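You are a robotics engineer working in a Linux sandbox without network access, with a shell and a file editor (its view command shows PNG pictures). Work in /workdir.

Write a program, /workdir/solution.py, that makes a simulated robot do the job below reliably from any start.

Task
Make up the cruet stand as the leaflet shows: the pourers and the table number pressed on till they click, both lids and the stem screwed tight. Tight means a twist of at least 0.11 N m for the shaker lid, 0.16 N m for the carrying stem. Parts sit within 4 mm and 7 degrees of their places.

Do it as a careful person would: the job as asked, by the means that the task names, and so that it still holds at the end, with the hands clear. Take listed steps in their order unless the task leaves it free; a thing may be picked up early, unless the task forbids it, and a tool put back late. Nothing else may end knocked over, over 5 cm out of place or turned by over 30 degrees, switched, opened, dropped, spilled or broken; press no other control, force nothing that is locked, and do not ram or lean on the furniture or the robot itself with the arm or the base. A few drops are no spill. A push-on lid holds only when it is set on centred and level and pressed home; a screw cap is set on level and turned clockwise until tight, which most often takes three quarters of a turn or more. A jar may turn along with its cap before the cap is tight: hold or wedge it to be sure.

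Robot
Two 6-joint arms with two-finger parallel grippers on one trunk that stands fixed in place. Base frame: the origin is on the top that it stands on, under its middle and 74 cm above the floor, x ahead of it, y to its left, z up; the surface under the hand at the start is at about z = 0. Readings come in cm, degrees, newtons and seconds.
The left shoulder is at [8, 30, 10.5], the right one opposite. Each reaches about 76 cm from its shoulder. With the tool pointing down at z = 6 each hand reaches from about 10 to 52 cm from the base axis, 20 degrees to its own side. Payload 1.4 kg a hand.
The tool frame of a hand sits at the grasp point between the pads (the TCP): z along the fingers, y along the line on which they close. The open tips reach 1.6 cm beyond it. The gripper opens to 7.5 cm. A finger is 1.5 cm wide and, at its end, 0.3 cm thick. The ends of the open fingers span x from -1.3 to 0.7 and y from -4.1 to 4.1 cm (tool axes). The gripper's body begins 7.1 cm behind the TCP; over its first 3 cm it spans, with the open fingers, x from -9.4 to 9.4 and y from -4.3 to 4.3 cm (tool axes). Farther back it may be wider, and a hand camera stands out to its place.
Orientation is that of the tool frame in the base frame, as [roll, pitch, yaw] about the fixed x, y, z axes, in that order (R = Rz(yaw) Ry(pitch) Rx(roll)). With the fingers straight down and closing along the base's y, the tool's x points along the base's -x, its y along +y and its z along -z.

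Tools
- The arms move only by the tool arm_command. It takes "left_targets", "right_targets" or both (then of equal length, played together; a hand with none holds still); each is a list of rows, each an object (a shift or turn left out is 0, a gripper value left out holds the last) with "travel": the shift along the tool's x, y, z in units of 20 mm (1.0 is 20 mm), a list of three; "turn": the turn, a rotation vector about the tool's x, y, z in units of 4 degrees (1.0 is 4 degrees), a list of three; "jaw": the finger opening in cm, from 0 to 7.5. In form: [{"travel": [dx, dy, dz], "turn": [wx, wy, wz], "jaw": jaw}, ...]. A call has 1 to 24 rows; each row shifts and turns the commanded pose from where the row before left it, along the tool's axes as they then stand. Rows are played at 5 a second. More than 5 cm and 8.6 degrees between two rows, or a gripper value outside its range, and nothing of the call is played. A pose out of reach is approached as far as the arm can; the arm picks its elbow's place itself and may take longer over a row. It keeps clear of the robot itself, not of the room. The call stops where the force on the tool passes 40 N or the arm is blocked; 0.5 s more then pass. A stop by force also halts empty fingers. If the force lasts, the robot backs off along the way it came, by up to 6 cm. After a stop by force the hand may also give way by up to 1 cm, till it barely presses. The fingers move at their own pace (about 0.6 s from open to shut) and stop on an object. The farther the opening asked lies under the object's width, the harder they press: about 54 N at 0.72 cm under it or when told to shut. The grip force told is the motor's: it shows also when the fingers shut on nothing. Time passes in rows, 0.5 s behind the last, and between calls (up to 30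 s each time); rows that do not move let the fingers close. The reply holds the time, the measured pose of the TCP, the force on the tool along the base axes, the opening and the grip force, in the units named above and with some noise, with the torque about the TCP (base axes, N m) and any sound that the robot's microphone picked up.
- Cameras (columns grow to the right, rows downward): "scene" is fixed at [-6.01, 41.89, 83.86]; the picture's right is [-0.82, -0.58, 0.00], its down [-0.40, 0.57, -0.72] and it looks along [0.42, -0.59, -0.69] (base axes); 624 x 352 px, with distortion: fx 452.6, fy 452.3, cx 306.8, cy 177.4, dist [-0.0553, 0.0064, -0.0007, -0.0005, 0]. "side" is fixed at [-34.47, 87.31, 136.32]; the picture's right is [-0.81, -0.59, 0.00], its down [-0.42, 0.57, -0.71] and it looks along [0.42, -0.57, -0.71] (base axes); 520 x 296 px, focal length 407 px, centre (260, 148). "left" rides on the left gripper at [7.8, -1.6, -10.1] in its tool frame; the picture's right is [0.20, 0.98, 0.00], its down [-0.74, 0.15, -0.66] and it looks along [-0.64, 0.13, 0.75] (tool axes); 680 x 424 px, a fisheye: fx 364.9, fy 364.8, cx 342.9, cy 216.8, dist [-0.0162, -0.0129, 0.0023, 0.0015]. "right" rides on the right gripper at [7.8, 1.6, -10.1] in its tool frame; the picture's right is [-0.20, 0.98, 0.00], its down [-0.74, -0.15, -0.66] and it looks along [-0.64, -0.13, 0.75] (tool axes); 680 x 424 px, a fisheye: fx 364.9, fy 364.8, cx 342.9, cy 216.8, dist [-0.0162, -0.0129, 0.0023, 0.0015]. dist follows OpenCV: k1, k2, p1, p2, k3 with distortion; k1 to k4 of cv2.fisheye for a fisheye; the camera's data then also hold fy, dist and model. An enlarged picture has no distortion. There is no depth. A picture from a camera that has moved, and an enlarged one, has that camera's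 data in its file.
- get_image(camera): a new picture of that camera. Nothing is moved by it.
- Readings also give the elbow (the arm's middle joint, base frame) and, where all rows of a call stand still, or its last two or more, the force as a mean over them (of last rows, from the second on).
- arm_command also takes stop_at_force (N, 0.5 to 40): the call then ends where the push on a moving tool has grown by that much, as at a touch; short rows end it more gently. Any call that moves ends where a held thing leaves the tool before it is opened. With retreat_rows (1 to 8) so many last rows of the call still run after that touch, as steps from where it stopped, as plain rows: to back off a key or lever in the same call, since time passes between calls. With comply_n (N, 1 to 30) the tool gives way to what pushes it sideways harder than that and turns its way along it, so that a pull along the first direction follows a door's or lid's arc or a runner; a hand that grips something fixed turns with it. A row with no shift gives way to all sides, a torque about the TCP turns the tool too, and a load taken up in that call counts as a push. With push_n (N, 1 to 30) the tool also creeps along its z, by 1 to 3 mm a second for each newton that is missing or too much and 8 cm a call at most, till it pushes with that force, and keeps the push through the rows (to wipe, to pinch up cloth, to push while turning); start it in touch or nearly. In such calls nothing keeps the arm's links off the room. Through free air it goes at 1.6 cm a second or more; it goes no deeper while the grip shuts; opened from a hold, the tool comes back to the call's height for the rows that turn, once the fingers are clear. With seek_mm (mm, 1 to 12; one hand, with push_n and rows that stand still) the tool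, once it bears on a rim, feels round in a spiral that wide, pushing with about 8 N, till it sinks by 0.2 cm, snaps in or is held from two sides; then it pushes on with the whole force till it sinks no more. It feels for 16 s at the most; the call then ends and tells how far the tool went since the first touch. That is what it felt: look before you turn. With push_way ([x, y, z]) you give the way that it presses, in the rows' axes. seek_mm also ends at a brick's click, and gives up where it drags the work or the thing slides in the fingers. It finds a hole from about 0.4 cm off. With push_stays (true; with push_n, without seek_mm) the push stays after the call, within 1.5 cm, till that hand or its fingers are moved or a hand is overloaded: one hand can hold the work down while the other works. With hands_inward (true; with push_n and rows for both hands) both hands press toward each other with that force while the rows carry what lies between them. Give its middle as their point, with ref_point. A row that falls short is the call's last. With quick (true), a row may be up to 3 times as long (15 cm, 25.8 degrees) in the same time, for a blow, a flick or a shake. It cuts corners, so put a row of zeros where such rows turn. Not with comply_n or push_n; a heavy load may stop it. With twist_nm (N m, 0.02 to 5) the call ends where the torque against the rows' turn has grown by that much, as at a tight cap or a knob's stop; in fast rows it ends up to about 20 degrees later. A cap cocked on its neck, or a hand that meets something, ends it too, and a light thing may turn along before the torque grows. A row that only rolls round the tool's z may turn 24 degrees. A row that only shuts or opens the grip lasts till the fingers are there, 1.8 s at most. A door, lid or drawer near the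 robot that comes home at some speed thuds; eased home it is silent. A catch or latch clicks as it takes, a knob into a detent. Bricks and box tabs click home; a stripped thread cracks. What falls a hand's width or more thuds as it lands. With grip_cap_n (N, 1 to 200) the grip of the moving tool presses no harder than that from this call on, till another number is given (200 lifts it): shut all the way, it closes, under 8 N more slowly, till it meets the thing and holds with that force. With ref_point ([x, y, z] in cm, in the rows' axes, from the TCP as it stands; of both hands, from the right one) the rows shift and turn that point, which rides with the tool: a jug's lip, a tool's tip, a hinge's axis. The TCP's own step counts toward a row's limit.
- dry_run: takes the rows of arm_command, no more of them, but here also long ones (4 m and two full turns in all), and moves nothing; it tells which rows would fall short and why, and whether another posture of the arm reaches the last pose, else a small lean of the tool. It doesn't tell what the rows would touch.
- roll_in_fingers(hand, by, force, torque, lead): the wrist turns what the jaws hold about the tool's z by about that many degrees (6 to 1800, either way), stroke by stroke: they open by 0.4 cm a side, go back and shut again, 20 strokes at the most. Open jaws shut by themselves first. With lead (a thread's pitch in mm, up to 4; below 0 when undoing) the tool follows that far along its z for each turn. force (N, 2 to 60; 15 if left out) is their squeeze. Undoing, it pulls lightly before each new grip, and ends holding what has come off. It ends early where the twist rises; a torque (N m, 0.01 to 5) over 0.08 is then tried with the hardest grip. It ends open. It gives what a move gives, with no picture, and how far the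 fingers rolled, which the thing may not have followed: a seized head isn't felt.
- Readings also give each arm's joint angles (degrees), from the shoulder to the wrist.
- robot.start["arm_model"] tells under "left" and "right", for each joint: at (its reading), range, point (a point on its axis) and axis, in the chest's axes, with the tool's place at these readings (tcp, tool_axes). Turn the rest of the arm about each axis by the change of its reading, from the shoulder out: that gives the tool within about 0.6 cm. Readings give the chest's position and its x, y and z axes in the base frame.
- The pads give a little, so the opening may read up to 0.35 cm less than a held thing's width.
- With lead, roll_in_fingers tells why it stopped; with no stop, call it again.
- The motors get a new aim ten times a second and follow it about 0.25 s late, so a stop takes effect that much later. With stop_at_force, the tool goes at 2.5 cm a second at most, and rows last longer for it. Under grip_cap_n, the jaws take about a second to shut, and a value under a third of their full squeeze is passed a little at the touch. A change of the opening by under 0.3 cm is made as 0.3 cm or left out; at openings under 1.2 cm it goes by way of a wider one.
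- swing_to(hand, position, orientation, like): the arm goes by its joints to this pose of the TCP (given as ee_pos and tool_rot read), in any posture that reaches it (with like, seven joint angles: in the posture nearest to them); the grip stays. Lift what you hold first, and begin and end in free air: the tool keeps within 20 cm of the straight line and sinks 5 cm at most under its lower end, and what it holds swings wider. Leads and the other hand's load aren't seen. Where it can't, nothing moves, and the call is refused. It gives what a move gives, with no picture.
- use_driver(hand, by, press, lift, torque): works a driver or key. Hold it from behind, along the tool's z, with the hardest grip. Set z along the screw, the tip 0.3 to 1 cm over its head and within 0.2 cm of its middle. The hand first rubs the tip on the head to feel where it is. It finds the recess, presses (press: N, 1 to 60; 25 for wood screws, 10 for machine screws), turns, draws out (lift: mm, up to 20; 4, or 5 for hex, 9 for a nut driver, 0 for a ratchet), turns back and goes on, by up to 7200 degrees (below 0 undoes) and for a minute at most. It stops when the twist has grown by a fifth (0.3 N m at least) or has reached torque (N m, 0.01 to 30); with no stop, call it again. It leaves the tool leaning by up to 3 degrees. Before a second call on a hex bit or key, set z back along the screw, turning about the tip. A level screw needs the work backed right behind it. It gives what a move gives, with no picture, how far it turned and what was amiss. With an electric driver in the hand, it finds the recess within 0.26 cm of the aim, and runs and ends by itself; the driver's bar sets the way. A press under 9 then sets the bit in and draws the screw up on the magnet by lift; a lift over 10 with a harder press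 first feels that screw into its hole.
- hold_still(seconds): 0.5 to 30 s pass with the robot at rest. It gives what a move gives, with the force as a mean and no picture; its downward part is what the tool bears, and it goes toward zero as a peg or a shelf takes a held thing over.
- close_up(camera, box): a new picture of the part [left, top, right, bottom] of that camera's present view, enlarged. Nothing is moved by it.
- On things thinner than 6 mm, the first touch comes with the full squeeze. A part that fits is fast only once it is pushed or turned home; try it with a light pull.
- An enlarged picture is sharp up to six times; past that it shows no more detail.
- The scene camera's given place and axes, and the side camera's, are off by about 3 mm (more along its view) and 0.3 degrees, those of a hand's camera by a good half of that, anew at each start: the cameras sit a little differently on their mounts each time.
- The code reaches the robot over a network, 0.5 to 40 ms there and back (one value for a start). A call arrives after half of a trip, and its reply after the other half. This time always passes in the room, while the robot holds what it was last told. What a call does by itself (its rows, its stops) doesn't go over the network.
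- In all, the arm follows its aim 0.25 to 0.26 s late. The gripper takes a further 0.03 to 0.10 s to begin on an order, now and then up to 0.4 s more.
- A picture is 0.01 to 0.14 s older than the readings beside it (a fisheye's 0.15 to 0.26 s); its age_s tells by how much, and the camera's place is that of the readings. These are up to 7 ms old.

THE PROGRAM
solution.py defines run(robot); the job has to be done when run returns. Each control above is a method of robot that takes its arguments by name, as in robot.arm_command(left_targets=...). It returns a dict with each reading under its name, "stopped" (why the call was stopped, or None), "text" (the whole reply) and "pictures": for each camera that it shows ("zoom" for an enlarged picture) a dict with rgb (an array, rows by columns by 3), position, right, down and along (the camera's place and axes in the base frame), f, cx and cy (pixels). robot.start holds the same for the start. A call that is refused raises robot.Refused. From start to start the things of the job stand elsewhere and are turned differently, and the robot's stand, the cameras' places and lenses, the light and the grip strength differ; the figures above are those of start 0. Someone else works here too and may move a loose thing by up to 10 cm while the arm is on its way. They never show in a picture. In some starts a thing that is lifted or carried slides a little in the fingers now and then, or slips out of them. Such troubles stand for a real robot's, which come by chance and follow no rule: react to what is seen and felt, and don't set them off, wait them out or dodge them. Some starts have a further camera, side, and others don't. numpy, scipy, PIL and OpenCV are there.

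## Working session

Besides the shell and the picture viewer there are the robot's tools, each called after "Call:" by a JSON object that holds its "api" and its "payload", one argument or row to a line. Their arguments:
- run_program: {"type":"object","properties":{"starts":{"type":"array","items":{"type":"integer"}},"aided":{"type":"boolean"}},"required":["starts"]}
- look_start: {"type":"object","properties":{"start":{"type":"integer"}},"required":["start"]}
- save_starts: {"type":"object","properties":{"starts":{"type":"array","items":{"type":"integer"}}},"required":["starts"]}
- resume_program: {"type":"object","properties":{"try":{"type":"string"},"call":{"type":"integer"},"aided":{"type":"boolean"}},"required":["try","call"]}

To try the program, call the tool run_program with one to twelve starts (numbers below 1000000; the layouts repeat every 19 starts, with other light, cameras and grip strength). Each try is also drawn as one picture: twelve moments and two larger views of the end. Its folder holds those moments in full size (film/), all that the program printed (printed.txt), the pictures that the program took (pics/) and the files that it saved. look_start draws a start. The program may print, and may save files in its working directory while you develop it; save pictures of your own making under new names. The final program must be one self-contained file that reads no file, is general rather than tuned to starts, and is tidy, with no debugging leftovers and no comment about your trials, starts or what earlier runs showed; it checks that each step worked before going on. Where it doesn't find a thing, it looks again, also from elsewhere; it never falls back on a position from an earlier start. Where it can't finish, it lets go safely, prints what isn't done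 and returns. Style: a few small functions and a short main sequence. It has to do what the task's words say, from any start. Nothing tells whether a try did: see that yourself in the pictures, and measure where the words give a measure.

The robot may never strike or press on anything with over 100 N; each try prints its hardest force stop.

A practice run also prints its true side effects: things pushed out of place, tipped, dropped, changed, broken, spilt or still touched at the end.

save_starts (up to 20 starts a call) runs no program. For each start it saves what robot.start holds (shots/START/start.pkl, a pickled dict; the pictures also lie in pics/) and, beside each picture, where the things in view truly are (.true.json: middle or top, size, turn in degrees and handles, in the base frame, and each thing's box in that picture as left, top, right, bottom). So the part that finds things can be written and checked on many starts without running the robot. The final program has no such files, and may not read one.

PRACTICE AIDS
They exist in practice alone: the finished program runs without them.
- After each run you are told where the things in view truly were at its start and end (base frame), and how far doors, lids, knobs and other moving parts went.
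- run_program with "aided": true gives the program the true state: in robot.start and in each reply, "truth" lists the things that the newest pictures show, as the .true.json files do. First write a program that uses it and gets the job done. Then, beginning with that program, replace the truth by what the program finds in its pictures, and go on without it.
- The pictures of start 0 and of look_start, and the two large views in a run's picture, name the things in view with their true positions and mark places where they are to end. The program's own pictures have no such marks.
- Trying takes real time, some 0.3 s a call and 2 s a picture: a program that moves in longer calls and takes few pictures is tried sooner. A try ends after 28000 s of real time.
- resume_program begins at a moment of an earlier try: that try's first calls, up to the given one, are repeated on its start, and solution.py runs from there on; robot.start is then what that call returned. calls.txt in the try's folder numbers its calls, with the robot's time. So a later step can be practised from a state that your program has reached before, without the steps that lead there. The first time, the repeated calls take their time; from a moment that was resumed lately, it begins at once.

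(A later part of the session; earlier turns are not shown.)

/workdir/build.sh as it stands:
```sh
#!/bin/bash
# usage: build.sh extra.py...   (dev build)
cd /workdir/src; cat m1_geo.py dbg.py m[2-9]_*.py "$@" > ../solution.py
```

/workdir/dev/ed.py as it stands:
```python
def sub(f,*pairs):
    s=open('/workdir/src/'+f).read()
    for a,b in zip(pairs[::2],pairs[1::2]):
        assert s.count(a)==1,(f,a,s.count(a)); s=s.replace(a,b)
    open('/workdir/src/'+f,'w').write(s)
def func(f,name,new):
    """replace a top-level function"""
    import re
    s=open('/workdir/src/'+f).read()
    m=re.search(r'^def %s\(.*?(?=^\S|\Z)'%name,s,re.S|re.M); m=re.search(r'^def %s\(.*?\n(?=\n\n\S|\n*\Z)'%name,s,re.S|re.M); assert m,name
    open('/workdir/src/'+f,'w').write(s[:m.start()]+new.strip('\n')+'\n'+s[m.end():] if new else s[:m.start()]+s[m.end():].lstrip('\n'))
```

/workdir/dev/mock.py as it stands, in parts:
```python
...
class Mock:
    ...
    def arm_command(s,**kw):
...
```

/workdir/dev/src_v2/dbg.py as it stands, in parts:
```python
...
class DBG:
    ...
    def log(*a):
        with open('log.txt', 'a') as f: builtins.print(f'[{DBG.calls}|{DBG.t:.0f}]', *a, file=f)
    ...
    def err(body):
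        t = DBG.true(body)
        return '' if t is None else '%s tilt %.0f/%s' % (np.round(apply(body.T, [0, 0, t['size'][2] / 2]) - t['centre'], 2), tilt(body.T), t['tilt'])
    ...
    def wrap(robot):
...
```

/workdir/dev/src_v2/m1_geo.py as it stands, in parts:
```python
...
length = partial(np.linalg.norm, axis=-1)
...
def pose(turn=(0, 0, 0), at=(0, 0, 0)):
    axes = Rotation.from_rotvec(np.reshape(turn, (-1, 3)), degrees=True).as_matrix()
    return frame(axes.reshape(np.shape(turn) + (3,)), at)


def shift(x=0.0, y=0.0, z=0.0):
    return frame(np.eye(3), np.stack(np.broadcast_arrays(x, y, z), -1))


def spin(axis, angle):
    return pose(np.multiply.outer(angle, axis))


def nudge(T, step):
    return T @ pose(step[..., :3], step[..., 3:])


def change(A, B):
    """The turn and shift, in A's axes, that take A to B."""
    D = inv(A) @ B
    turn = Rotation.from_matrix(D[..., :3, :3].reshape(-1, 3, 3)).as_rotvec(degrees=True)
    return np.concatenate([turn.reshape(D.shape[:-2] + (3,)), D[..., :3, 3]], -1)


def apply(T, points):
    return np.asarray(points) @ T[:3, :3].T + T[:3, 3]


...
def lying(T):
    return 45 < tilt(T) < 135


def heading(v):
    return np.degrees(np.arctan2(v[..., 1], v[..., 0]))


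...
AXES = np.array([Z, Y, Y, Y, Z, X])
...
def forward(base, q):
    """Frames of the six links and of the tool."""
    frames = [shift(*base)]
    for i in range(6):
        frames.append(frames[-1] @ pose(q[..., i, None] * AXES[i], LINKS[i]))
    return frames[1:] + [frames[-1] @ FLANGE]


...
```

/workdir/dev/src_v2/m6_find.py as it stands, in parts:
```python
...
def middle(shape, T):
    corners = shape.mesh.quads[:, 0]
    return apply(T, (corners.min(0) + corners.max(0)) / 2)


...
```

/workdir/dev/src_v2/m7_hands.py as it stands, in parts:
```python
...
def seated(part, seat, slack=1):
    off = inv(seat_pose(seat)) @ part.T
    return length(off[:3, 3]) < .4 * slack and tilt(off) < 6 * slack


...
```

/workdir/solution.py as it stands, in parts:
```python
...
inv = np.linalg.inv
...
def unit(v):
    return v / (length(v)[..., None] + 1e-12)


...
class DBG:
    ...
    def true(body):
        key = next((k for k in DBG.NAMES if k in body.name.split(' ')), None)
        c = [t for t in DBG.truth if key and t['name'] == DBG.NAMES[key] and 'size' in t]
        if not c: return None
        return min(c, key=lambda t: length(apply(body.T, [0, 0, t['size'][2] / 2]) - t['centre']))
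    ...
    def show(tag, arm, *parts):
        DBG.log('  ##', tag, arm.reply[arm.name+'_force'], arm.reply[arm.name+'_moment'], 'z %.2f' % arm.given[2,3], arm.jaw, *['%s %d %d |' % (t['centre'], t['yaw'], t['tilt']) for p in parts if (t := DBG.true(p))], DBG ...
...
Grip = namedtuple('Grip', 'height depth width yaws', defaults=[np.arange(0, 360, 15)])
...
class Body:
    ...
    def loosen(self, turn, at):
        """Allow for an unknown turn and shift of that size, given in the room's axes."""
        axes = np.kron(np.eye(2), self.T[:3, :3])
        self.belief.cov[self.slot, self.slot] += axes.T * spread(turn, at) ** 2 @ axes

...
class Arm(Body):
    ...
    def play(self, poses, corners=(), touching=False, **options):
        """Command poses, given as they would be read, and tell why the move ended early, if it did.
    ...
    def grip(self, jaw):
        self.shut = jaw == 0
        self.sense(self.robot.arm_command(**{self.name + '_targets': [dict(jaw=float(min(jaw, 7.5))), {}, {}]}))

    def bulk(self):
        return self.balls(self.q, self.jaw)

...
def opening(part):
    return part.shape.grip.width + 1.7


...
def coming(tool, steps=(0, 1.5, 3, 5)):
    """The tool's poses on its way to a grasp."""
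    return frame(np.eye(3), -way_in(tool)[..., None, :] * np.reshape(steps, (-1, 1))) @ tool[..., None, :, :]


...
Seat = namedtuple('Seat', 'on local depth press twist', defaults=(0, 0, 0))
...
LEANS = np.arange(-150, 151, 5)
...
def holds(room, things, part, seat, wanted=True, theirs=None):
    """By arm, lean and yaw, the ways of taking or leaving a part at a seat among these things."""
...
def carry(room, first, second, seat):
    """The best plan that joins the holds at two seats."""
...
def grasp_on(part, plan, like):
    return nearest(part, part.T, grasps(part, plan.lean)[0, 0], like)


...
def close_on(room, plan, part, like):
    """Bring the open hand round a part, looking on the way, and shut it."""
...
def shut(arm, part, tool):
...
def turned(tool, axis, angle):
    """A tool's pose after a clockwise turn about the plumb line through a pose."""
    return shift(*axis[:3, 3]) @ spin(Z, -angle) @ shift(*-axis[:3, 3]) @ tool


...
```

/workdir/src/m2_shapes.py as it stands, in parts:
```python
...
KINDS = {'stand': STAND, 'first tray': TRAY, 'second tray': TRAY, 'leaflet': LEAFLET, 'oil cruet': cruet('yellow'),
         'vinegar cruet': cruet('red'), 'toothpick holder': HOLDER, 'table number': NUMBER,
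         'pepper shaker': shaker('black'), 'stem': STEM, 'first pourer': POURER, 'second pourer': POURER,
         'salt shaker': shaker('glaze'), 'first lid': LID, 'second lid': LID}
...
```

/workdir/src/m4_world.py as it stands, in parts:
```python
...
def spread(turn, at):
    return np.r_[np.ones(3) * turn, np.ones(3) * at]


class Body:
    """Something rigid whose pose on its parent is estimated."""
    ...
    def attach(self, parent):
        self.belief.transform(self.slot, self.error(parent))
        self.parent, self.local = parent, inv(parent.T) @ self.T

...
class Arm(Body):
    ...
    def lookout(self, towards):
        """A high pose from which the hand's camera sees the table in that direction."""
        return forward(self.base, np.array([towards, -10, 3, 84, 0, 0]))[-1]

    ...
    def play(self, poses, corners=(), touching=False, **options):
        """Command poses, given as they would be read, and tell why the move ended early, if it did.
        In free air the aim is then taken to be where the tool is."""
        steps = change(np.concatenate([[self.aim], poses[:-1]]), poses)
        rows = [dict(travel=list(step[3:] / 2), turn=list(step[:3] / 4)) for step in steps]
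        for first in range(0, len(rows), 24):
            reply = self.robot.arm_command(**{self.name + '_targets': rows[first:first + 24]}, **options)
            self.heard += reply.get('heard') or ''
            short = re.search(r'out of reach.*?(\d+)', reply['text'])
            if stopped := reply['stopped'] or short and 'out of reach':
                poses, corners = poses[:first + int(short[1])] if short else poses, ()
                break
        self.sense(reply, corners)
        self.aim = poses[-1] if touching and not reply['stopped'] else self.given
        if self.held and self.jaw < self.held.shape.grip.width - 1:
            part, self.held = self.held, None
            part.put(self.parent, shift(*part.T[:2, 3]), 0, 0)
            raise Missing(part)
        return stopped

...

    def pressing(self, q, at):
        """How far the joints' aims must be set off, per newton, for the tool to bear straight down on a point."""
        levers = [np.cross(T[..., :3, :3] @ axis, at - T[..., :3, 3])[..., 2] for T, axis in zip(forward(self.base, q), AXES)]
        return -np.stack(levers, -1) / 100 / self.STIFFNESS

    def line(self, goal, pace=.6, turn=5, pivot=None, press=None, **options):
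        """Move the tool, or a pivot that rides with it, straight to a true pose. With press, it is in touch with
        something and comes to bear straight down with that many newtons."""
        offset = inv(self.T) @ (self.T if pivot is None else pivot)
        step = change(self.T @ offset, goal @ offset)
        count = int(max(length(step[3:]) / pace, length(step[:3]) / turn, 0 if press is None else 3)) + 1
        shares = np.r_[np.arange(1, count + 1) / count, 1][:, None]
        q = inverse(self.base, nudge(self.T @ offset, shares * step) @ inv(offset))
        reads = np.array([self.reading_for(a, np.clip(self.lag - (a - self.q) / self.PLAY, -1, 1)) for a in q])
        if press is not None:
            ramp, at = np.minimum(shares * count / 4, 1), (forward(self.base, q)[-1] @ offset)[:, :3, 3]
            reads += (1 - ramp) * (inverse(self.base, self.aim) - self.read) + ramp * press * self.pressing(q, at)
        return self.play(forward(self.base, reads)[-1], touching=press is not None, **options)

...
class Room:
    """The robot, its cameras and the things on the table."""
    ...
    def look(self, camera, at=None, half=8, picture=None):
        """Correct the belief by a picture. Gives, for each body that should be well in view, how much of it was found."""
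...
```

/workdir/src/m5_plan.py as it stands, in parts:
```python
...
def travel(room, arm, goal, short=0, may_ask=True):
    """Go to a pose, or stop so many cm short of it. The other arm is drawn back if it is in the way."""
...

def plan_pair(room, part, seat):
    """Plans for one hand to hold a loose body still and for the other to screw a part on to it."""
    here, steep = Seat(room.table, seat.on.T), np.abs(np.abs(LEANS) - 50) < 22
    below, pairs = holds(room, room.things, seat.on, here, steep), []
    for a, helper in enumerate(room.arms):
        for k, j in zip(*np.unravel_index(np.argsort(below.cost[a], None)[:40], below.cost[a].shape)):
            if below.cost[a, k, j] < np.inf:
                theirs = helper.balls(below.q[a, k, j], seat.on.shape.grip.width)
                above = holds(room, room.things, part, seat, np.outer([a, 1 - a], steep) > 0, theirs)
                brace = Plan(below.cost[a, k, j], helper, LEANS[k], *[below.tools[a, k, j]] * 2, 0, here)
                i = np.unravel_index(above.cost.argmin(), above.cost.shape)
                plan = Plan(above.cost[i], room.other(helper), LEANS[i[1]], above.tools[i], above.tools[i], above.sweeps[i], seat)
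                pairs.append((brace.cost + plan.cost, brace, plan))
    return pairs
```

```bash
cd /workdir; ls runs/017_start52 | grep -v -E '^(v|p)[0-9]' ; grep -E '##|PLAN|gripped' runs/017_start52/log.txt | cut -c1-220; cat runs/017_start52/printed.txt | tail -20
```

```text
calls.txt
film
film.png
log.txt
pics
printed.txt
solution.py
[22|1001] PLAN 9.563305820611498 left 40 120 salt shaker
[29|1014]   gripped first lid 3.7 59.9 [-0.06  0.01 -0.03] tilt 0/0
[30|1015]   ## pressed 8 [-1.2, 0.8, 7.6] [-0.02, -0.09, 0.02] z 8.22 3.7 [35.4, -4.5, 7.0] -48 0 | [35.4, -4.5, 3.9] -30 0 | [-0.06  0.01 -0.03] tilt 0/0
[33|1023]   ## turned [0.04, 0.01, 0.0] None [-2.2, 0.9, 6.7] [-0.1, -0.03, 0.0] z 8.21 3.7 [35.4, -4.5, 6.9] -168 1 | [35.4, -4.5, 3.9] -32 1 | [-0.06  0.01  0.07] tilt 0/1
[36|1030]   ## back -0.02
[39|1033]   gripped first lid 3.62 60.0 [-0.07  0.11  0.02] tilt 0/1
[40|1034]   ## pressed 8 [-0.6, 2.6, 7.0] [-0.03, 0.01, -0.07] z 8.13 3.62 [35.4, -4.6, 6.9] -169 1 | [35.4, -4.6, 3.9] -33 1 | [-0.07  0.11  0.02] tilt 0/1
[43|1042]   ## turned [0.09, 0.05, 0.01] None [-4.7, 3.7, 6.9] [-0.03, 0.07, 0.01] z 8.17 3.62 [35.2, -4.6, 6.9] 72 0 | [35.2, -4.6, 3.9] -119 0 | [0.13 0.11 0.02] tilt 0/0
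[46|1048]   ## back -0.01
[49|1051]   gripped first lid 3.65 59.3 [ 0.07  0.07 -0.04] tilt 0/0
[50|1053]   ## pressed 8 [-1.3, 2.3, 5.8] [0.05, -0.11, 0.01] z 7.73 3.65 [35.2, -4.6, 6.9] 72 0 | [35.2, -4.6, 3.9] -119 0 | [ 0.07 -0.03 -0.04] tilt 0/0
[53|1060]   ## turned [0.05, 0.08, 0.01] None [2.6, -2.1, 7.7] [-0.08, -0.02, 0.01] z 7.85 3.65 [35.4, -4.6, 6.9] -46 0 | [35.4, -4.6, 3.9] 123 0 | [-0.13 -0.03 -0.04] tilt 0/0
[56|1067]   ## back 0.0
[59|1070]   gripped first lid 3.67 60.1 [-0.09  0.08 -0.04] tilt 0/1
[60|1072]   ## pressed 8 [-1.7, 1.5, 7.3] [-0.13, -0.11, 0.01] z 8.34 3.67 [35.4, -4.7, 6.9] -45 2 | [35.4, -4.6, 3.9] 124 2 | [-0.09  0.08 -0.04] tilt 0/2
[63|1079]   ## turned [0.15, 0.08, 0.04] None [-2.4, 0.9, 6.4] [-0.07, -0.11, 0.04] z 8.38 3.67 [35.4, -4.4, 6.9] -164 1 | [35.4, -4.4, 3.9] 7 1 | [-0.09 -0.22 -0.04] tilt 0/1
[66|1086]   ## back 0.0
[69|1089]   gripped first lid 3.65 60.1 [-0.02 -0.04 -0.05] tilt 0/0
[70|1090]   ## pressed 14 [2.4, -2.7, 13.0] [0.21, 0.04, 0.0] z 7.68 3.65 [35.3, -4.4, 6.9] -165 0 | [35.3, -4.4, 3.9] 6 0 | [-0.02 -0.04 -0.05] tilt 0/0
[73|1098]   ## turned [0.12, 0.19, 0.03] None [-2.8, 0.2, 11.2] [-0.01, -0.03, 0.03] z 7.71 3.65 [35.3, -4.4, 6.9] 76 0 | [35.3, -4.4, 3.9] -109 0 | [-0.02 -0.04 -0.05] tilt 0/0
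[76|1105]   ## back 0.0
[79|1108]   gripped first lid 3.65 60.0 [-0.01 -0.01 -0.04] tilt 0/0
[80|1109]   ## pressed 20 [1.9, -1.6, 17.0] [0.15, 0.04, -0.05] z 7.33 3.65 [35.3, -4.4, 6.9] 75 0 | [35.3, -4.4, 3.9] -109 0 | [-0.01 -0.01 -0.04] tilt 0/0
[83|1117]   ## turned [0.08, 0.04, 0.01] None [-1.8, 0.2, 17.5] [-0.1, 0.06, 0.01] z 7.46 3.65 [35.2, -4.5, 6.9] -44 0 | [35.2, -4.5, 3.9] 132 0 | [ 0.09  0.09 -0.04] tilt 0/0
[86|1124]   ## back 0.04
[89|1127]   gripped first lid 3.67 59.2 [ 0.04  0.05 -0.05] tilt 0/0
[90|1128]   ## pressed 20 [0.9, -1.8, 18.1] [0.31, -0.05, 0.05] z 7.40 3.67 [35.2, -4.5, 6.9] -45 0 | [35.2, -4.5, 3.9] 132 0 | [ 0.04  0.05 -0.05] tilt 0/0
[93|1136]   ## turned [0.16, 0.15, 0.03] None [-3.2, 0.8, 16.9] [-0.11, -0.21, 0.03] z 7.47 3.67 [35.4, -4.4, 6.9] -165 0 | [35.3, -4.4, 3.9] 12 0 | [-0.16 -0.05 -0.05] tilt 0/0
[96|1143]   ## back -0.02
[99|1146]   gripped first lid 3.62 59.6 [-0.03  0.1  -0.06] tilt 0/1
[100|1147]   ## pressed 26 [-0.9, 1.8, 22.8] [-0.13, -0.2, 0.01] z 7.12 3.62 [35.3, -4.4, 6.9] -165 0 | [35.3, -4.4, 3.9] 12 0 | [-0.03 -0.   -0.06] tilt 0/0
Traceback (most recent call last):
  File "solution.py", line 1595, in run
    stopped = arm.line(turned(arm.T, part.T, plan.sweep / 3), turn=5, pivot=part.T, press=press)
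  File "solution.py", line 749, in line
    return self.play(forward(self.base, reads)[-1], touching=press is not None, **options)
           ~~~~~~~~~^^^^^^^^^^^^^^^^^^^^^^^^^^^^^^^^^^^^^^^^^^^^^^^^^^^^^^^^^^^^^^^^^^^^^^
  File "solution.py", line 704, in play
    reply = self.robot.arm_command(**{self.name + '_targets': rows[first:first + 24]}, **options)
  File "solution.py", line 193, in g
    r = f(**kw); DBG.calls += 1
Refused: row 1 steps farther than a row can; nothing moved
```

```bash
cd /workdir; cp -r src dev/src_v3; cat > tmp/e.py <<'EOF'
exec(open('/workdir/dev/ed.py').read())
func('m5_plan.py','plan_pair','')
sub('m1_geo.py','''def apply(T, points):''','''def spaced(poses):
    """The poses after the first, with more put in where two lie farther apart than a row may go."""
    steps = change(poses[:-1], poses[1:])
    counts = np.maximum(length(steps[:, :3]) / 8, length(steps[:, 3:]) / 4.5).astype(int) + 1
    return np.concatenate([nudge(T, np.arange(1, n + 1)[:, None] / n * step) for T, step, n in zip(poses, steps, counts)])


def apply(T, points):''')
sub('m4_world.py','''        steps = change(np.concatenate([[self.aim], poses[:-1]]), poses)
''','''        poses = spaced(np.concatenate([[self.aim], poses]))
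        steps = change(np.concatenate([[self.aim], poses[:-1]]), poses)
''','''    def pressing(self, q, at):
        """How far the joints' aims must be set off, per newton, for the tool to bear straight down on a point."""
        levers = [np.cross(T[..., :3, :3] @ axis, at - T[..., :3, 3])[..., 2] for T, axis in zip(forward(self.base, q), AXES)]
        return -np.stack(levers, -1) / 100 / self.STIFFNESS

    def line(self, goal, pace=.6, turn=5, pivot=None, press=None, **options):''','''    def pressing(self, q, at, way=-Z):
        """How far the joints' aims must be set off, per newton, for the tool to bear on a point."""
        levers = [np.cross(T[..., :3, :3] @ axis, at - T[..., :3, 3]) @ way for T, axis in zip(forward(self.base, q), AXES)]
        return np.stack(levers, -1) / 100 / self.STIFFNESS

    def line(self, goal, pace=.6, turn=5, pivot=None, press=None, way=-Z, **options):''','self.pressing(q, at)','self.pressing(q, at, way)')
EOF
python3 tmp/e.py; tail -5 src/m5_plan.py
cat > src/x_resume.py <<'EOF'


def revive(robot, back=()):
    """Dev only: rebuild the room from the truth."""
    for hand in back:
        robot.arm_command(**{hand + '_targets': [dict(travel=[0, 0, -.6])] * 5 + [{}]})
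    start = dict(robot.hold_still(seconds=.5)); start['pictures'] = {}
    robot = DBG.wrap(robot)
    for c in 'left', 'right', 'scene':
        start['pictures'][c] = robot.get_image(camera=c)['pictures'][c]
    start['arm_model'] = {h: {'point': [[6, y, 0]]} for h, y in (('left', 30), ('right', -30))}
    start['chest position'] = [0, 0, 10.5]
    type(robot).start = start
    room = Room(robot)
    things = {}

    def add():
        for name, shape in KINDS.items():
            if name in things:
                continue
            if name == 'leaflet':
                if 'stand' not in things: continue
                T = things['stand'].T @ pose(29 * Y, (17, 0, 0)); doubt = spread(1, (1, 2, .3))
            else:
                key = next(k for k in DBG.NAMES if k in name.split(' '))
                c = sorted([t for t in DBG.truth if t['name'] == DBG.NAMES[key] and 'size' in t and not any(b.shape is shape and length(middle(shape, b.T) - t['centre']) < 2 for b in things.values())], key=lambda t: (-t['centre'][2] // 3, -t['centre'][1]))
                if not c: continue
                t = c[0]
                T = shift(*t['centre']) @ spin(Z, t['yaw'] + (90 if t['tilt'] < 45 else -90)) @ spin(Y, t['tilt'] * (t['tilt'] > 45)) @ shift(z=-t['size'][2] / 2)
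                doubt = spread((.3, .3, 1), (.1, .1, .05)) if t['tilt'] < 45 else spread(5, .2)
            things[name] = Body(room.table, T, doubt, shape, name); room.things.append(things[name])
    add()
    for arm in room.arms:
        arm.line(shift(z=max(0, 20 - arm.T[2, 3])) @ arm.T, pace=1.5)
    for c in 'left', 'right', 'scene':
        robot.get_image(camera=c)
    add()
    for arm in room.arms:
        travel(room, arm, arm.lookout(heading(np.array([38, -12, 0]) - arm.base) + 20 * arm.side))
        for c in arm.name, 'scene':
            robot.get_image(camera=c)
        add()
    for part, seat in steps(things):
        if seated(part, seat, 3):
            part.attach(seat.on)
        elif part.shape.socket and not lying(part.T):
            room.things.append(Body(part, np.eye(4), np.zeros(6), part.shape.socket, 'socket'))
    for k in range(2):
        for arm in room.arms:
            travel(room, arm, arm.lookout(heading(things['stand'].T[:3, 3] - arm.base) + 15 * k * arm.side)); room.look(arm.camera)
        room.look(room.scene, things['stand'].T[:3, 3], 20)
    DBG.log('revived', [(n, DBG.err(t), t.parent.name) for n, t in things.items() if n != 'leaflet'][:3])
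    return room, things
EOF
grep -E 'PLAN' runs/015_start52/log.txt | head -20; grep -E 'PLAN' runs/015_start40/log.txt | head -20;  grep -E '## turned' runs/015_start52/log.txt | sed -n 14,24p | cut -c1-200
```

```text
    if best.cost == np.inf:
        raise Trouble(f'no way to take the {part.name}')
    return best


[24|62] PLAN second pourer 13.6 left 110 0  [-0.5  -0.87  0.  ] [21.39  4.4   1.25]
[57|126] PLAN table number 34.0 right -60 0  [-0.97  0.   -0.26] [ 22.29 -10.     1.55]
[83|174] PLAN stem 4.4 right 40 120 stand [0. 0. 1.] [3.   0.   1.45]
[230|431] PLAN oil cruet 1.8 left 40 0 stand [0. 0. 1.] [3.  6.2 0.9]
[281|491] PLAN vinegar cruet 3.3 right 35 0 stand [0. 0. 1.] [ 3.  -6.2  0.9]
[330|543] PLAN first pourer 4.0 left 30 0 oil cruet [0. 0. 1.] [0.   0.   9.15]
[378|607] PLAN second pourer 7.9 right -45 0 vinegar cruet [0. 0. 1.] [0.   0.   9.15]
[421|665] PLAN salt shaker 2.4 right 45 0 stand [0. 0. 1.] [-3.8  6.2  0.9]
[466|726] PLAN pepper shaker 2.0 right -20 0 stand [0. 0. 1.] [-3.8 -6.2  0.9]
[517|783] PLAN first lid 14.1 right -5 75 salt shaker [0. 0. 1.] [0.   0.   4.95]
[544|812] PLAN first lid 14.1 right -5 75 salt shaker [0. 0. 1.] [0.   0.   4.95]
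[574|845] PLAN first lid 14.3 right -5 75 salt shaker [0. 0. 1.] [0.   0.   4.95]
[901|1395] PLAN first lid 8.8 left 45 105 salt shaker [0. 0. 1.] [0.   0.   4.95]
[1102|1808] PLAN first lid 8.7 left 45 105 salt shaker [0. 0. 1.] [0.   0.   4.95]
[1288|2160] PLAN second lid 13.9 right -10 60 pepper shaker [0. 0. 1.] [0.   0.   4.95]
[1653|2772] PLAN second lid 8.3 right 40 75 pepper shaker [0. 0. 1.] [0.   0.   4.95]
[1782|2973] PLAN second lid 38.2 right 50 0 pepper shaker [0. 0. 1.] [0.   0.   4.95]
[1802|2994] PLAN second lid 38.1 right 50 0 pepper shaker [0. 0. 1.] [0.   0.   4.95]
[1822|3015] PLAN second lid 38.1 right 50 0 pepper shaker [0. 0. 1.] [0.   0.   4.95]
[1842|3037] PLAN second lid 37.9 right 50 0 pepper shaker [0. 0. 1.] [0.   0.   4.95]
[25|64] PLAN table number 21.1 right -95 0  [-0.   -0.97 -0.26] [ 20.   -15.71   1.55]
[62|117] PLAN stem 4.3 right 35 120 stand [0. 0. 1.] [3.   0.   1.45]
[215|377] PLAN oil cruet 3.6 left 45 0 stand [0. 0. 1.] [3.  6.2 0.9]
[259|433] PLAN vinegar cruet 4.3 right -25 0 stand [0. 0. 1.] [ 3.  -6.2  0.9]
[305|501] PLAN first pourer 2.8 right 25 0 oil cruet [0. 0. 1.] [0.   0.   9.15]
[377|597] PLAN second pourer 3.2 right 25 0 vinegar cruet [0. 0. 1.] [0.   0.   9.15]
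[433|677] PLAN second pourer 2.5 right 25 0 vinegar cruet [0. 0. 1.] [0.   0.   9.15]
[452|708] PLAN second pourer 2.5 right 25 0 vinegar cruet [0. 0. 1.] [0.   0.   9.15]
[474|732] PLAN salt shaker 2.5 right 40 0 stand [0. 0. 1.] [-3.8  6.2  0.9]
[520|784] PLAN pepper shaker 2.6 right 40 0 stand [0. 0. 1.] [-3.8 -6.2  0.9]
[571|840] PLAN first lid 16.5 right -5 60 salt shaker [0. 0. 1.] [0.   0.   4.95]
[939|1454] PLAN first lid 8.5 right 45 75 salt shaker [0. 0. 1.] [0.   0.   4.95]
[224|427]   ## turned stopped in row 5 (right hand): the torque grew by the amount asked; the commanded pose is now the measured one [-0.3, 0.0, 0.1] [0.16, 0.03, -0.09] z 12.58 2.62 [36.0, -7.5, 8.6]
[636|918]   ## turned None [-1.2, -0.7, 19.2] [0.03, -0.05, 0.06] z 8.16 3.67 [29.3, -1.4, 7.2] -90 0 | [29.3, -1.4, 3.9] -8 0 | [0.31 0.81 0.  ] tilt 0/0
[644|931]   ## turned None [-1.4, -1.0, 17.1] [-0.04, -0.12, 0.07] z 8.41 3.6 [29.4, -1.3, 7.1] -165 0 | [29.4, -1.3, 3.9] -9 0 | [0.16 0.71 0.11] tilt 1/0
[652|945]   ## turned None [-1.0, 0.7, 20.5] [-0.02, 0.0, 0.01] z 8.71 3.6 [29.4, -1.3, 7.1] 121 0 | [29.4, -1.3, 3.9] -9 0 | [0.16 0.73 0.09] tilt 1/0
[660|959]   ## turned None [-1.2, -0.8, 19.1] [-0.07, -0.02, 0.03] z 8.44 3.67 [29.3, -1.3, 7.0] 46 0 | [29.3, -1.3, 3.9] -10 0 | [0.26 0.74 0.16] tilt 1/0
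[668|973]   ## turned None [-1.6, -0.4, 18.1] [-0.04, -0.08, 0.04] z 8.28 3.6 [29.3, -1.4, 7.0] -29 0 | [29.3, -1.4, 3.9] -11 0 | [0.25 0.85 0.11] tilt 1/0
[676|987]   ## turned None [-1.2, -0.4, 18.9] [-0.07, -0.1, 0.04] z 8.49 3.62 [29.4, -1.3, 6.9] -104 0 | [29.3, -1.3, 3.9] -12 0 | [0.15 0.76 0.18] tilt 1/0
[684|1000]   ## turned None [-3.4, -3.1, 19.1] [-0.02, 0.01, 0.05] z 8.24 3.67 [29.3, -1.2, 6.9] -177 0 | [29.3, -1.2, 3.9] -12 0 | [0.25 0.67 0.13] tilt 1/0
[692|1015]   ## turned None [-1.2, -0.5, 18.2] [-0.11, -0.02, 0.09] z 8.23 3.65 [29.3, -1.4, 6.9] 109 0 | [29.3, -1.4, 3.9] -72 0 | [0.25 0.89 0.09] tilt 1/0
[700|1029]   ## turned None [-1.4, 0.5, 19.3] [-0.12, -0.04, 0.13] z 8.40 3.65 [29.3, -1.3, 6.9] 34 0 | [29.3, -1.3, 3.9] -145 0 | [0.24 0.79 0.06] tilt 1/0
[708|1044]   ## turned None [-2.8, -0.7, 18.4] [-0.09, -0.13, 0.12] z 7.97 3.6 [29.3, -1.2, 6.9] -34 0 | [29.3, -1.2, 3.9] 147 0 | [0.24 0.69 0.01] tilt 1/0
```

```bash
cd /workdir; cat > src/x1.py <<'EOF'


def run(robot):
    room, things = revive(robot, ['right'])
    part, below = things['first lid'], things['salt shaker']
    seat = Seat(below, shift(z=4.95), 1.1, press=30, twist=.2)
    here = holds(room, room.things, part, seat, np.outer([0, 1], np.abs(LEANS) < 11) > 0)
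    plan = carry(room, here, here, seat); arm = plan.arm
    DBG.log('PLAN', plan.cost, arm.name, plan.lean, plan.sweep, part.parent.name)
    arm.grip(opening(part))
    close_on(room, plan, part, plan.place)
    def rel():
        a, b = DBG.true(part), DBG.true(below)
        return (a['yaw'] - b['yaw']) % 360
    for press, side in (8, 0), (8, 0), (8, 0), (8, 0), (14, 0), (20, 0), (20, 0), (26, 0), (26, 0), (30, 0), (26, 5), (26, 5), (26, 9), (26, 9):
        start = arm.T
        way = -Z + side / press * unit((things['stand'].T[:3, 3] - part.T[:3, 3]) * [1, 1, 0])
        arm.line(start, pivot=part.T, press=press, way=way)
        ms = []
        for k in range(4):
            stopped = arm.line(turned(arm.T, part.T, plan.sweep / 4), turn=5, pivot=part.T, press=press, way=way)
            ms.append((arm.reply[arm.name + '_moment'][2], rel()))
        DBG.show('turned %d %d %s %s' % (press, side, ms, stopped), arm, part, below)
        arm.line(arm.T, press=0)
        arm.grip(part.shape.grip.width + 1.2)
        arm.line(turned(arm.T, part.T, heading((start @ inv(arm.T))[:3, 0]) * -1), turn=7.5, pivot=part.T)
        below.loosen(0, (.1, .1, 0))
        room.look(arm.camera)
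        shut(arm, part, grasp_on(part, plan, plan.place))
    DBG.log('stand', DBG.err(things['stand']))
    # calibrate in the air
    below.attach(arm); arm.line(shift(z=6) @ arm.T)
    room.things.remove(below); room.things.remove(part)
    goal = shift(*(np.array([27, 2, 13]) - below.T[:3, 3])) @ arm.T
    arm.line(shift(z=goal[2, 3] - arm.T[2, 3]) @ arm.T); arm.line(goal)
    room.things += [below, part]
    left = room.arms[0]
    air = Seat(room.table, below.T)
    below.shape = below.shape._replace(grip=Grip(2, .3, 3.8))
    h = holds(room, [t for t in room.things if t is not part], below, air, np.outer([1, 0], np.abs(np.abs(LEANS) - 85) < 21) > 0, arm.bulk())
    p2 = carry(room, h, h, air)
    DBG.log('PLAN2', p2.cost, p2.lean)
    left.grip(7)
    travel(room, left, coming(p2.pick, [7])[0], may_ask=False); room.look(left.camera)
    left.line(coming(grasp_on(below, p2, p2.pick), [4])[0]); room.look(left.camera)
    left.line(grasp_on(below, p2, p2.pick)); left.grip(0)
    DBG.log('left jaw', left.jaw)
    for k in range(22):
        arm.play(np.array([turned(arm.aim, part.T, 2.5)] * 2), touching=True)
        r = arm.reply
        DBG.log('  ## cal', k, rel(), r['right_moment'], r['right_force'], r['left_moment'], r['left_force'], 'yaw %.1f' % heading(arm.given[:3, 0]), DBG.true(part)['yaw'])
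EOF
./build.sh x_resume.py x1.py; python3 -m py_compile solution.py
```

```text
(no output)
```

Call:
{"api": "resume_program", "payload": {
  "try": "015_start52",
  "call": 670,
  "aided": true
}}

```text
start 52: the program ran to its end; ended at 1295 s after 227 calls; force stops 0; side effects: cs salt is still touched; cs lid1 is still touched; picture: runs/018_start52/film.png
truly, at the start (base frame, cm): cruet stand base middle [33.0, -7.5, 1.3], turned -90.0 degrees; small oil cruet middle [40.0, 26.7, 5.7], turned -91.0 degrees; small vinegar cruet middle [44.7, -15.3, 5.3], turned -7.0 degrees; glazed salt shaker middle [34.5, -25.9, 3.4], turned -35.0 degrees; glazed pepper shaker middle [32.5, -36.0, 3.4], turned -90.0 degrees; toothpick holder middle [20.9, 21.6, 3.7], turned -91.0 degrees; cruet pourer middle [30.0, 26.9, 3.3], turned -91.0 degrees; cruet pourer middle [44.7, 3.6, 1.3], turned 139.0 degrees; shaker lid middle [23.5, -28.0, 1.4], turned -90.0 degrees; shaker lid middle [23.5, -36.0, 1.4], turned -90.0 degrees; carrying stem middle [42.0, -41.0, 7.6], turned -90.0 degrees; table number middle [45.7, -25.4, 1.3], turned -106.0 degrees; cruet tray middle [30.9, 21.9, 0.9], turned -91.0 degrees; cruet tray middle [33.0, -35.0, 1.1], turned -90.0 degrees; leaflet middle [59.9, -6.0, 13.3], turned -90.0 degrees
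truly, at the end (base frame, cm): cruet stand base middle [33.0, -7.5, 1.3], turned -90.0 degrees; small oil cruet middle [36.0, -1.4, 6.2], turned -133.0 degrees; small vinegar cruet middle [36.1, -13.8, 6.2], turned 0.0 degrees; glazed salt shaker middle [28.2, -1.2, 11.8], turned -88.0 degrees; glazed pepper shaker middle [29.2, -13.7, 3.9], turned -39.0 degrees; toothpick holder middle [20.9, 21.6, 3.7], turned -91.0 degrees; cruet pourer middle [36.0, -1.4, 13.0], turned -118.0 degrees; cruet pourer middle [36.1, -13.8, 13.0], turned -135.0 degrees; shaker lid middle [24.0, -28.0, 1.4], turned -90.0 degrees; shaker lid middle [28.1, -1.3, 14.7], turned 84.0 degrees; carrying stem middle [36.0, -7.5, 8.6], turned -29.0 degrees; table number middle [19.8, -10.0, 0.9], turned -91.0 degrees; cruet tray middle [31.0, 21.9, 0.9], turned -91.0 degrees; leaflet middle [59.9, -6.0, 13.3], turned -90.0 degrees; cruet tray middle [33.5, -35.0, 1.1], turned -90.0 degrees
```

```bash
cd /workdir; grep -E '##|PLAN|left jaw|stand ' runs/018_start52/log.txt | grep -v look | cut -c1-230
```

```text
[26|1004] PLAN 18.91705482135263 right -5 75 salt shaker
[44|1036]   ## turned 8 0 [(0.01, 323.0), (0.06, 305.0), (0.08, 287.0), (0.03, 270.0)] None [-1.7, -2.4, 7.3] [0.06, -0.13, 0.03] z 8.45 3.62 [29.4, -1.2, 6.9] -103 1 | [29.4, -1.2, 3.9] -13 1 | [-0.06 -0.03  0.1 ] tilt 0/1
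[55|1053]   ## turned 8 0 [(0.0, 251.0), (0.04, 233.0), (0.04, 216.0), (0.12, 198.0)] None [0.4, 1.7, 6.8] [-0.1, 0.11, 0.12] z 8.33 3.67 [29.3, -1.4, 6.9] -176 1 | [29.3, -1.3, 3.9] -14 1 | [0.05 0.18 0.1 ] tilt 0/1
[66|1069]   ## turned 8 0 [(0.08, 194.0), (0.02, 194.0), (0.06, 192.0), (0.08, 192.0)] None [-0.7, -0.6, 6.8] [-0.03, 0.07, 0.08] z 8.40 3.65 [29.1, -1.4, 6.9] 112 1 | [29.2, -1.4, 3.9] -80 1 | [0.27 0.14 0.1 ] tilt 0/1
[77|1085]   ## turned 8 0 [(0.09, 191.0), (0.07, 191.0), (0.06, 190.0), (0.06, 190.0)] None [-1.8, -1.0, 8.3] [-0.03, -0.09, 0.06] z 8.50 3.65 [29.4, -1.2, 6.9] 39 1 | [29.3, -1.2, 3.9] -151 1 | [-0.13 -0.19  0.1 ] tilt 0/1
[88|1101]   ## turned 14 0 [(0.1, 186.0), (0.11, 185.0), (0.09, 183.0), (0.09, 183.0)] None [-1.3, -0.6, 14.3] [-0.02, 0.15, 0.09] z 8.21 3.62 [29.2, -1.4, 6.9] -29 1 | [29.3, -1.4, 3.9] 148 1 | [0.12 0.21 0.1 ] tilt 0/1
[99|1118]   ## turned 20 0 [(0.07, 181.0), (0.15, 180.0), (0.07, 178.0), (0.09, 171.0)] None [-2.0, -1.2, 17.8] [0.01, -0.16, 0.09] z 8.21 3.62 [29.2, -1.1, 6.9] -100 0 | [29.2, -1.2, 3.9] 89 0 | [ 0.15 -0.27  0.09] tilt 0/0
[110|1134]   ## turned 20 0 [(0.14, 172.0), (0.15, 171.0), (0.1, 172.0), (0.11, 172.0)] None [-0.2, -1.0, 17.0] [-0.08, -0.13, 0.11] z 8.08 3.62 [29.4, -1.3, 6.9] -164 0 | [29.4, -1.3, 3.9] 24 0 | [-0.17  0.12  0.09] tilt 0/0
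[121|1150]   ## turned 26 0 [(0.14, 172.0), (0.19, 172.0), (0.13, 172.0), (0.15, 172.0)] None [-1.9, -2.8, 22.3] [-0.09, -0.17, 0.15] z 8.00 3.62 [29.2, -1.2, 6.8] 127 0 | [29.2, -1.1, 3.9] -45 0 | [ 0.15 -0.1   0.19] tilt 0/0
[132|1166]   ## turned 26 0 [(0.09, 172.0), (0.25, 172.0), (0.13, 172.0), (0.11, 171.0)] None [-2.7, -2.0, 23.8] [0.0, -0.1, 0.11] z 7.88 3.62 [29.2, -1.1, 6.8] 62 0 | [29.2, -1.2, 3.9] -109 0 | [ 0.04 -0.07  0.19] tilt 0/0
[143|1182]   ## turned 30 0 [(0.14, 172.0), (0.14, 172.0), (0.18, 172.0), (0.18, 172.0)] None [-2.3, -2.5, 27.2] [0.09, -0.36, 0.18] z 7.55 3.62 [29.3, -1.1, 6.9] -5 1 | [29.2, -1.1, 3.9] -177 1 | [-0.08 -0.08  0.09] tilt 0/1
[154|1198]   ## turned 26 5 [(0.15, 172.0), (0.18, 172.0), (0.23, 172.0), (0.15, 172.0)] None [-2.7, 4.8, 25.0] [-0.07, -0.02, 0.15] z 7.85 3.62 [29.4, -1.2, 6.9] -70 0 | [29.4, -1.2, 3.9] 118 0 | [-0.2   0.03  0.09] tilt 0/0
[165|1214]   ## turned 26 5 [(0.2, 172.0), (0.21, 172.0), (0.18, 172.0), (0.19, 172.0)] None [-2.2, 5.2, 23.0] [0.07, -0.26, 0.19] z 7.79 3.62 [29.4, -1.3, 6.9] -140 0 | [29.4, -1.3, 3.9] 48 0 | [-0.03  0.08  0.09] tilt 0/0
[176|1230]   ## turned 26 9 [(0.29, 172.0), (0.21, 172.0), (0.16, 171.0), (0.2, 172.0)] None [-4.1, 8.8, 25.6] [0.07, 0.0, 0.2] z 7.80 3.62 [29.4, -1.4, 6.9] 155 1 | [29.4, -1.4, 3.9] -17 1 | [-0.14  0.24  0.09] tilt 0/1
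[187|1246]   ## turned 26 9 [(0.21, 172.0), (0.2, 172.0), (0.18, 171.0), (0.18, 172.0)] None [-5.5, 6.6, 23.7] [0.15, -0.07, 0.18] z 8.15 3.65 [29.4, -1.4, 6.9] 87 1 | [29.4, -1.3, 3.9] -85 1 | [-0.05  0.1   0.09] tilt 0/1
[193|1255] stand [ 0.02 -0.02 -0.  ] tilt 0/0
[196|1260] PLAN2 25.253023485456374 -65
[203|1274] left jaw 3.65
[204|1275]   ## cal 0 172.0 [0.15, -0.12, 0.4] [-0.7, -2.8, -1.5] [-0.12, 0.06, -0.34] [0.9, 1.1, 0.1] yaw -15.2 86.0
[205|1276]   ## cal 1 172.0 [-0.14, 0.02, 0.33] [-0.5, -0.7, -1.6] [0.14, -0.1, -0.28] [-4.5, -1.0, 0.2] yaw -16.5 86.0
[206|1277]   ## cal 2 172.0 [0.05, -0.03, 0.66] [0.6, -1.0, -0.8] [-0.07, 0.04, -0.55] [-0.8, 1.3, 0.8] yaw -18.0 85.0
[207|1278]   ## cal 3 172.0 [0.07, -0.02, 0.63] [0.1, -1.8, 0.0] [-0.07, 0.08, -0.59] [-1.0, 1.8, -0.1] yaw -18.0 85.0
[208|1279]   ## cal 4 172.0 [0.07, -0.06, 0.78] [-0.5, -2.7, -0.3] [-0.07, 0.01, -0.76] [-0.5, 1.2, -0.4] yaw -19.8 85.0
[209|1280]   ## cal 5 172.0 [0.0, 0.0, 0.63] [0.6, -0.3, -0.7] [-0.04, 0.02, -0.6] [-0.4, 0.6, 1.0] yaw -22.8 85.0
[210|1281]   ## cal 6 172.0 [-0.06, 0.03, 0.55] [0.1, 0.2, 0.8] [-0.02, 0.0, -0.49] [-0.8, -1.1, 0.1] yaw -25.6 85.0
[211|1282]   ## cal 7 172.0 [-0.04, 0.03, 0.51] [0.5, 0.0, 0.5] [-0.03, -0.01, -0.49] [-0.4, 0.9, -0.1] yaw -25.7 85.0
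[212|1283]   ## cal 8 172.0 [-0.05, 0.01, 0.49] [-1.2, -1.4, -0.6] [0.03, -0.05, -0.38] [-0.8, 0.6, 0.2] yaw -28.7 85.0
[213|1284]   ## cal 9 172.0 [-0.01, -0.05, 0.42] [0.1, -1.9, -0.1] [-0.07, -0.02, -0.37] [-0.9, 0.8, 0.3] yaw -31.5 85.0
[214|1284]   ## cal 10 172.0 [-0.09, 0.03, 0.37] [0.6, 0.7, 0.5] [-0.01, -0.07, -0.31] [-0.6, 0.3, -0.4] yaw -34.0 85.0
[215|1285]   ## cal 11 172.0 [-0.08, 0.05, 0.38] [0.0, 0.4, 1.2] [0.0, -0.05, -0.31] [-1.2, 0.1, 0.8] yaw -34.0 85.0
[216|1286]   ## cal 12 172.0 [-0.03, 0.0, 0.5] [-0.5, 0.5, 0.1] [0.03, -0.02, -0.45] [-0.3, 0.3, 0.2] yaw -35.8 85.0
[217|1287]   ## cal 13 172.0 [0.01, -0.11, 0.7] [-1.4, -0.7, -0.5] [-0.01, 0.06, -0.67] [0.1, 1.1, 0.9] yaw -37.4 85.0
[218|1288]   ## cal 14 171.0 [0.0, -0.07, 0.82] [-2.7, -1.1, 0.1] [0.05, 0.06, -0.78] [0.1, 1.0, -0.5] yaw -39.0 84.0
[219|1289]   ## cal 15 171.0 [-0.02, -0.09, 0.79] [-0.4, -1.6, -0.7] [0.03, 0.03, -0.73] [-0.6, 0.4, 0.2] yaw -39.0 84.0
[220|1290]   ## cal 16 171.0 [0.02, -0.11, 0.88] [-1.1, -2.2, -0.5] [0.04, 0.03, -0.82] [0.6, 0.9, -0.6] yaw -41.3 84.0
[221|1291]   ## cal 17 171.0 [-0.14, 0.0, 0.81] [-0.4, 1.2, 2.6] [0.09, -0.03, -0.75] [0.5, 0.6, -0.5] yaw -43.7 84.0
[222|1292]   ## cal 18 172.0 [-0.06, 0.0, 0.65] [-0.5, -0.8, -0.8] [0.07, -0.01, -0.64] [-1.0, -0.2, -0.1] yaw -47.1 84.0
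[223|1293]   ## cal 19 172.0 [-0.11, -0.01, 0.65] [-0.5, -0.6, -0.5] [0.09, 0.0, -0.62] [-1.2, -0.3, 0.1] yaw -47.1 84.0
[224|1294]   ## cal 20 172.0 [-0.04, -0.04, 0.55] [-1.2, -0.5, -0.8] [0.11, -0.04, -0.53] [-0.2, -0.1, -0.2] yaw -50.5 84.0
[225|1295]   ## cal 21 172.0 [-0.22, 0.17, 0.41] [2.7, 3.1, 2.8] [0.17, -0.18, -0.4] [-1.2, -0.3, 0.5] yaw -53.7 84.0
```

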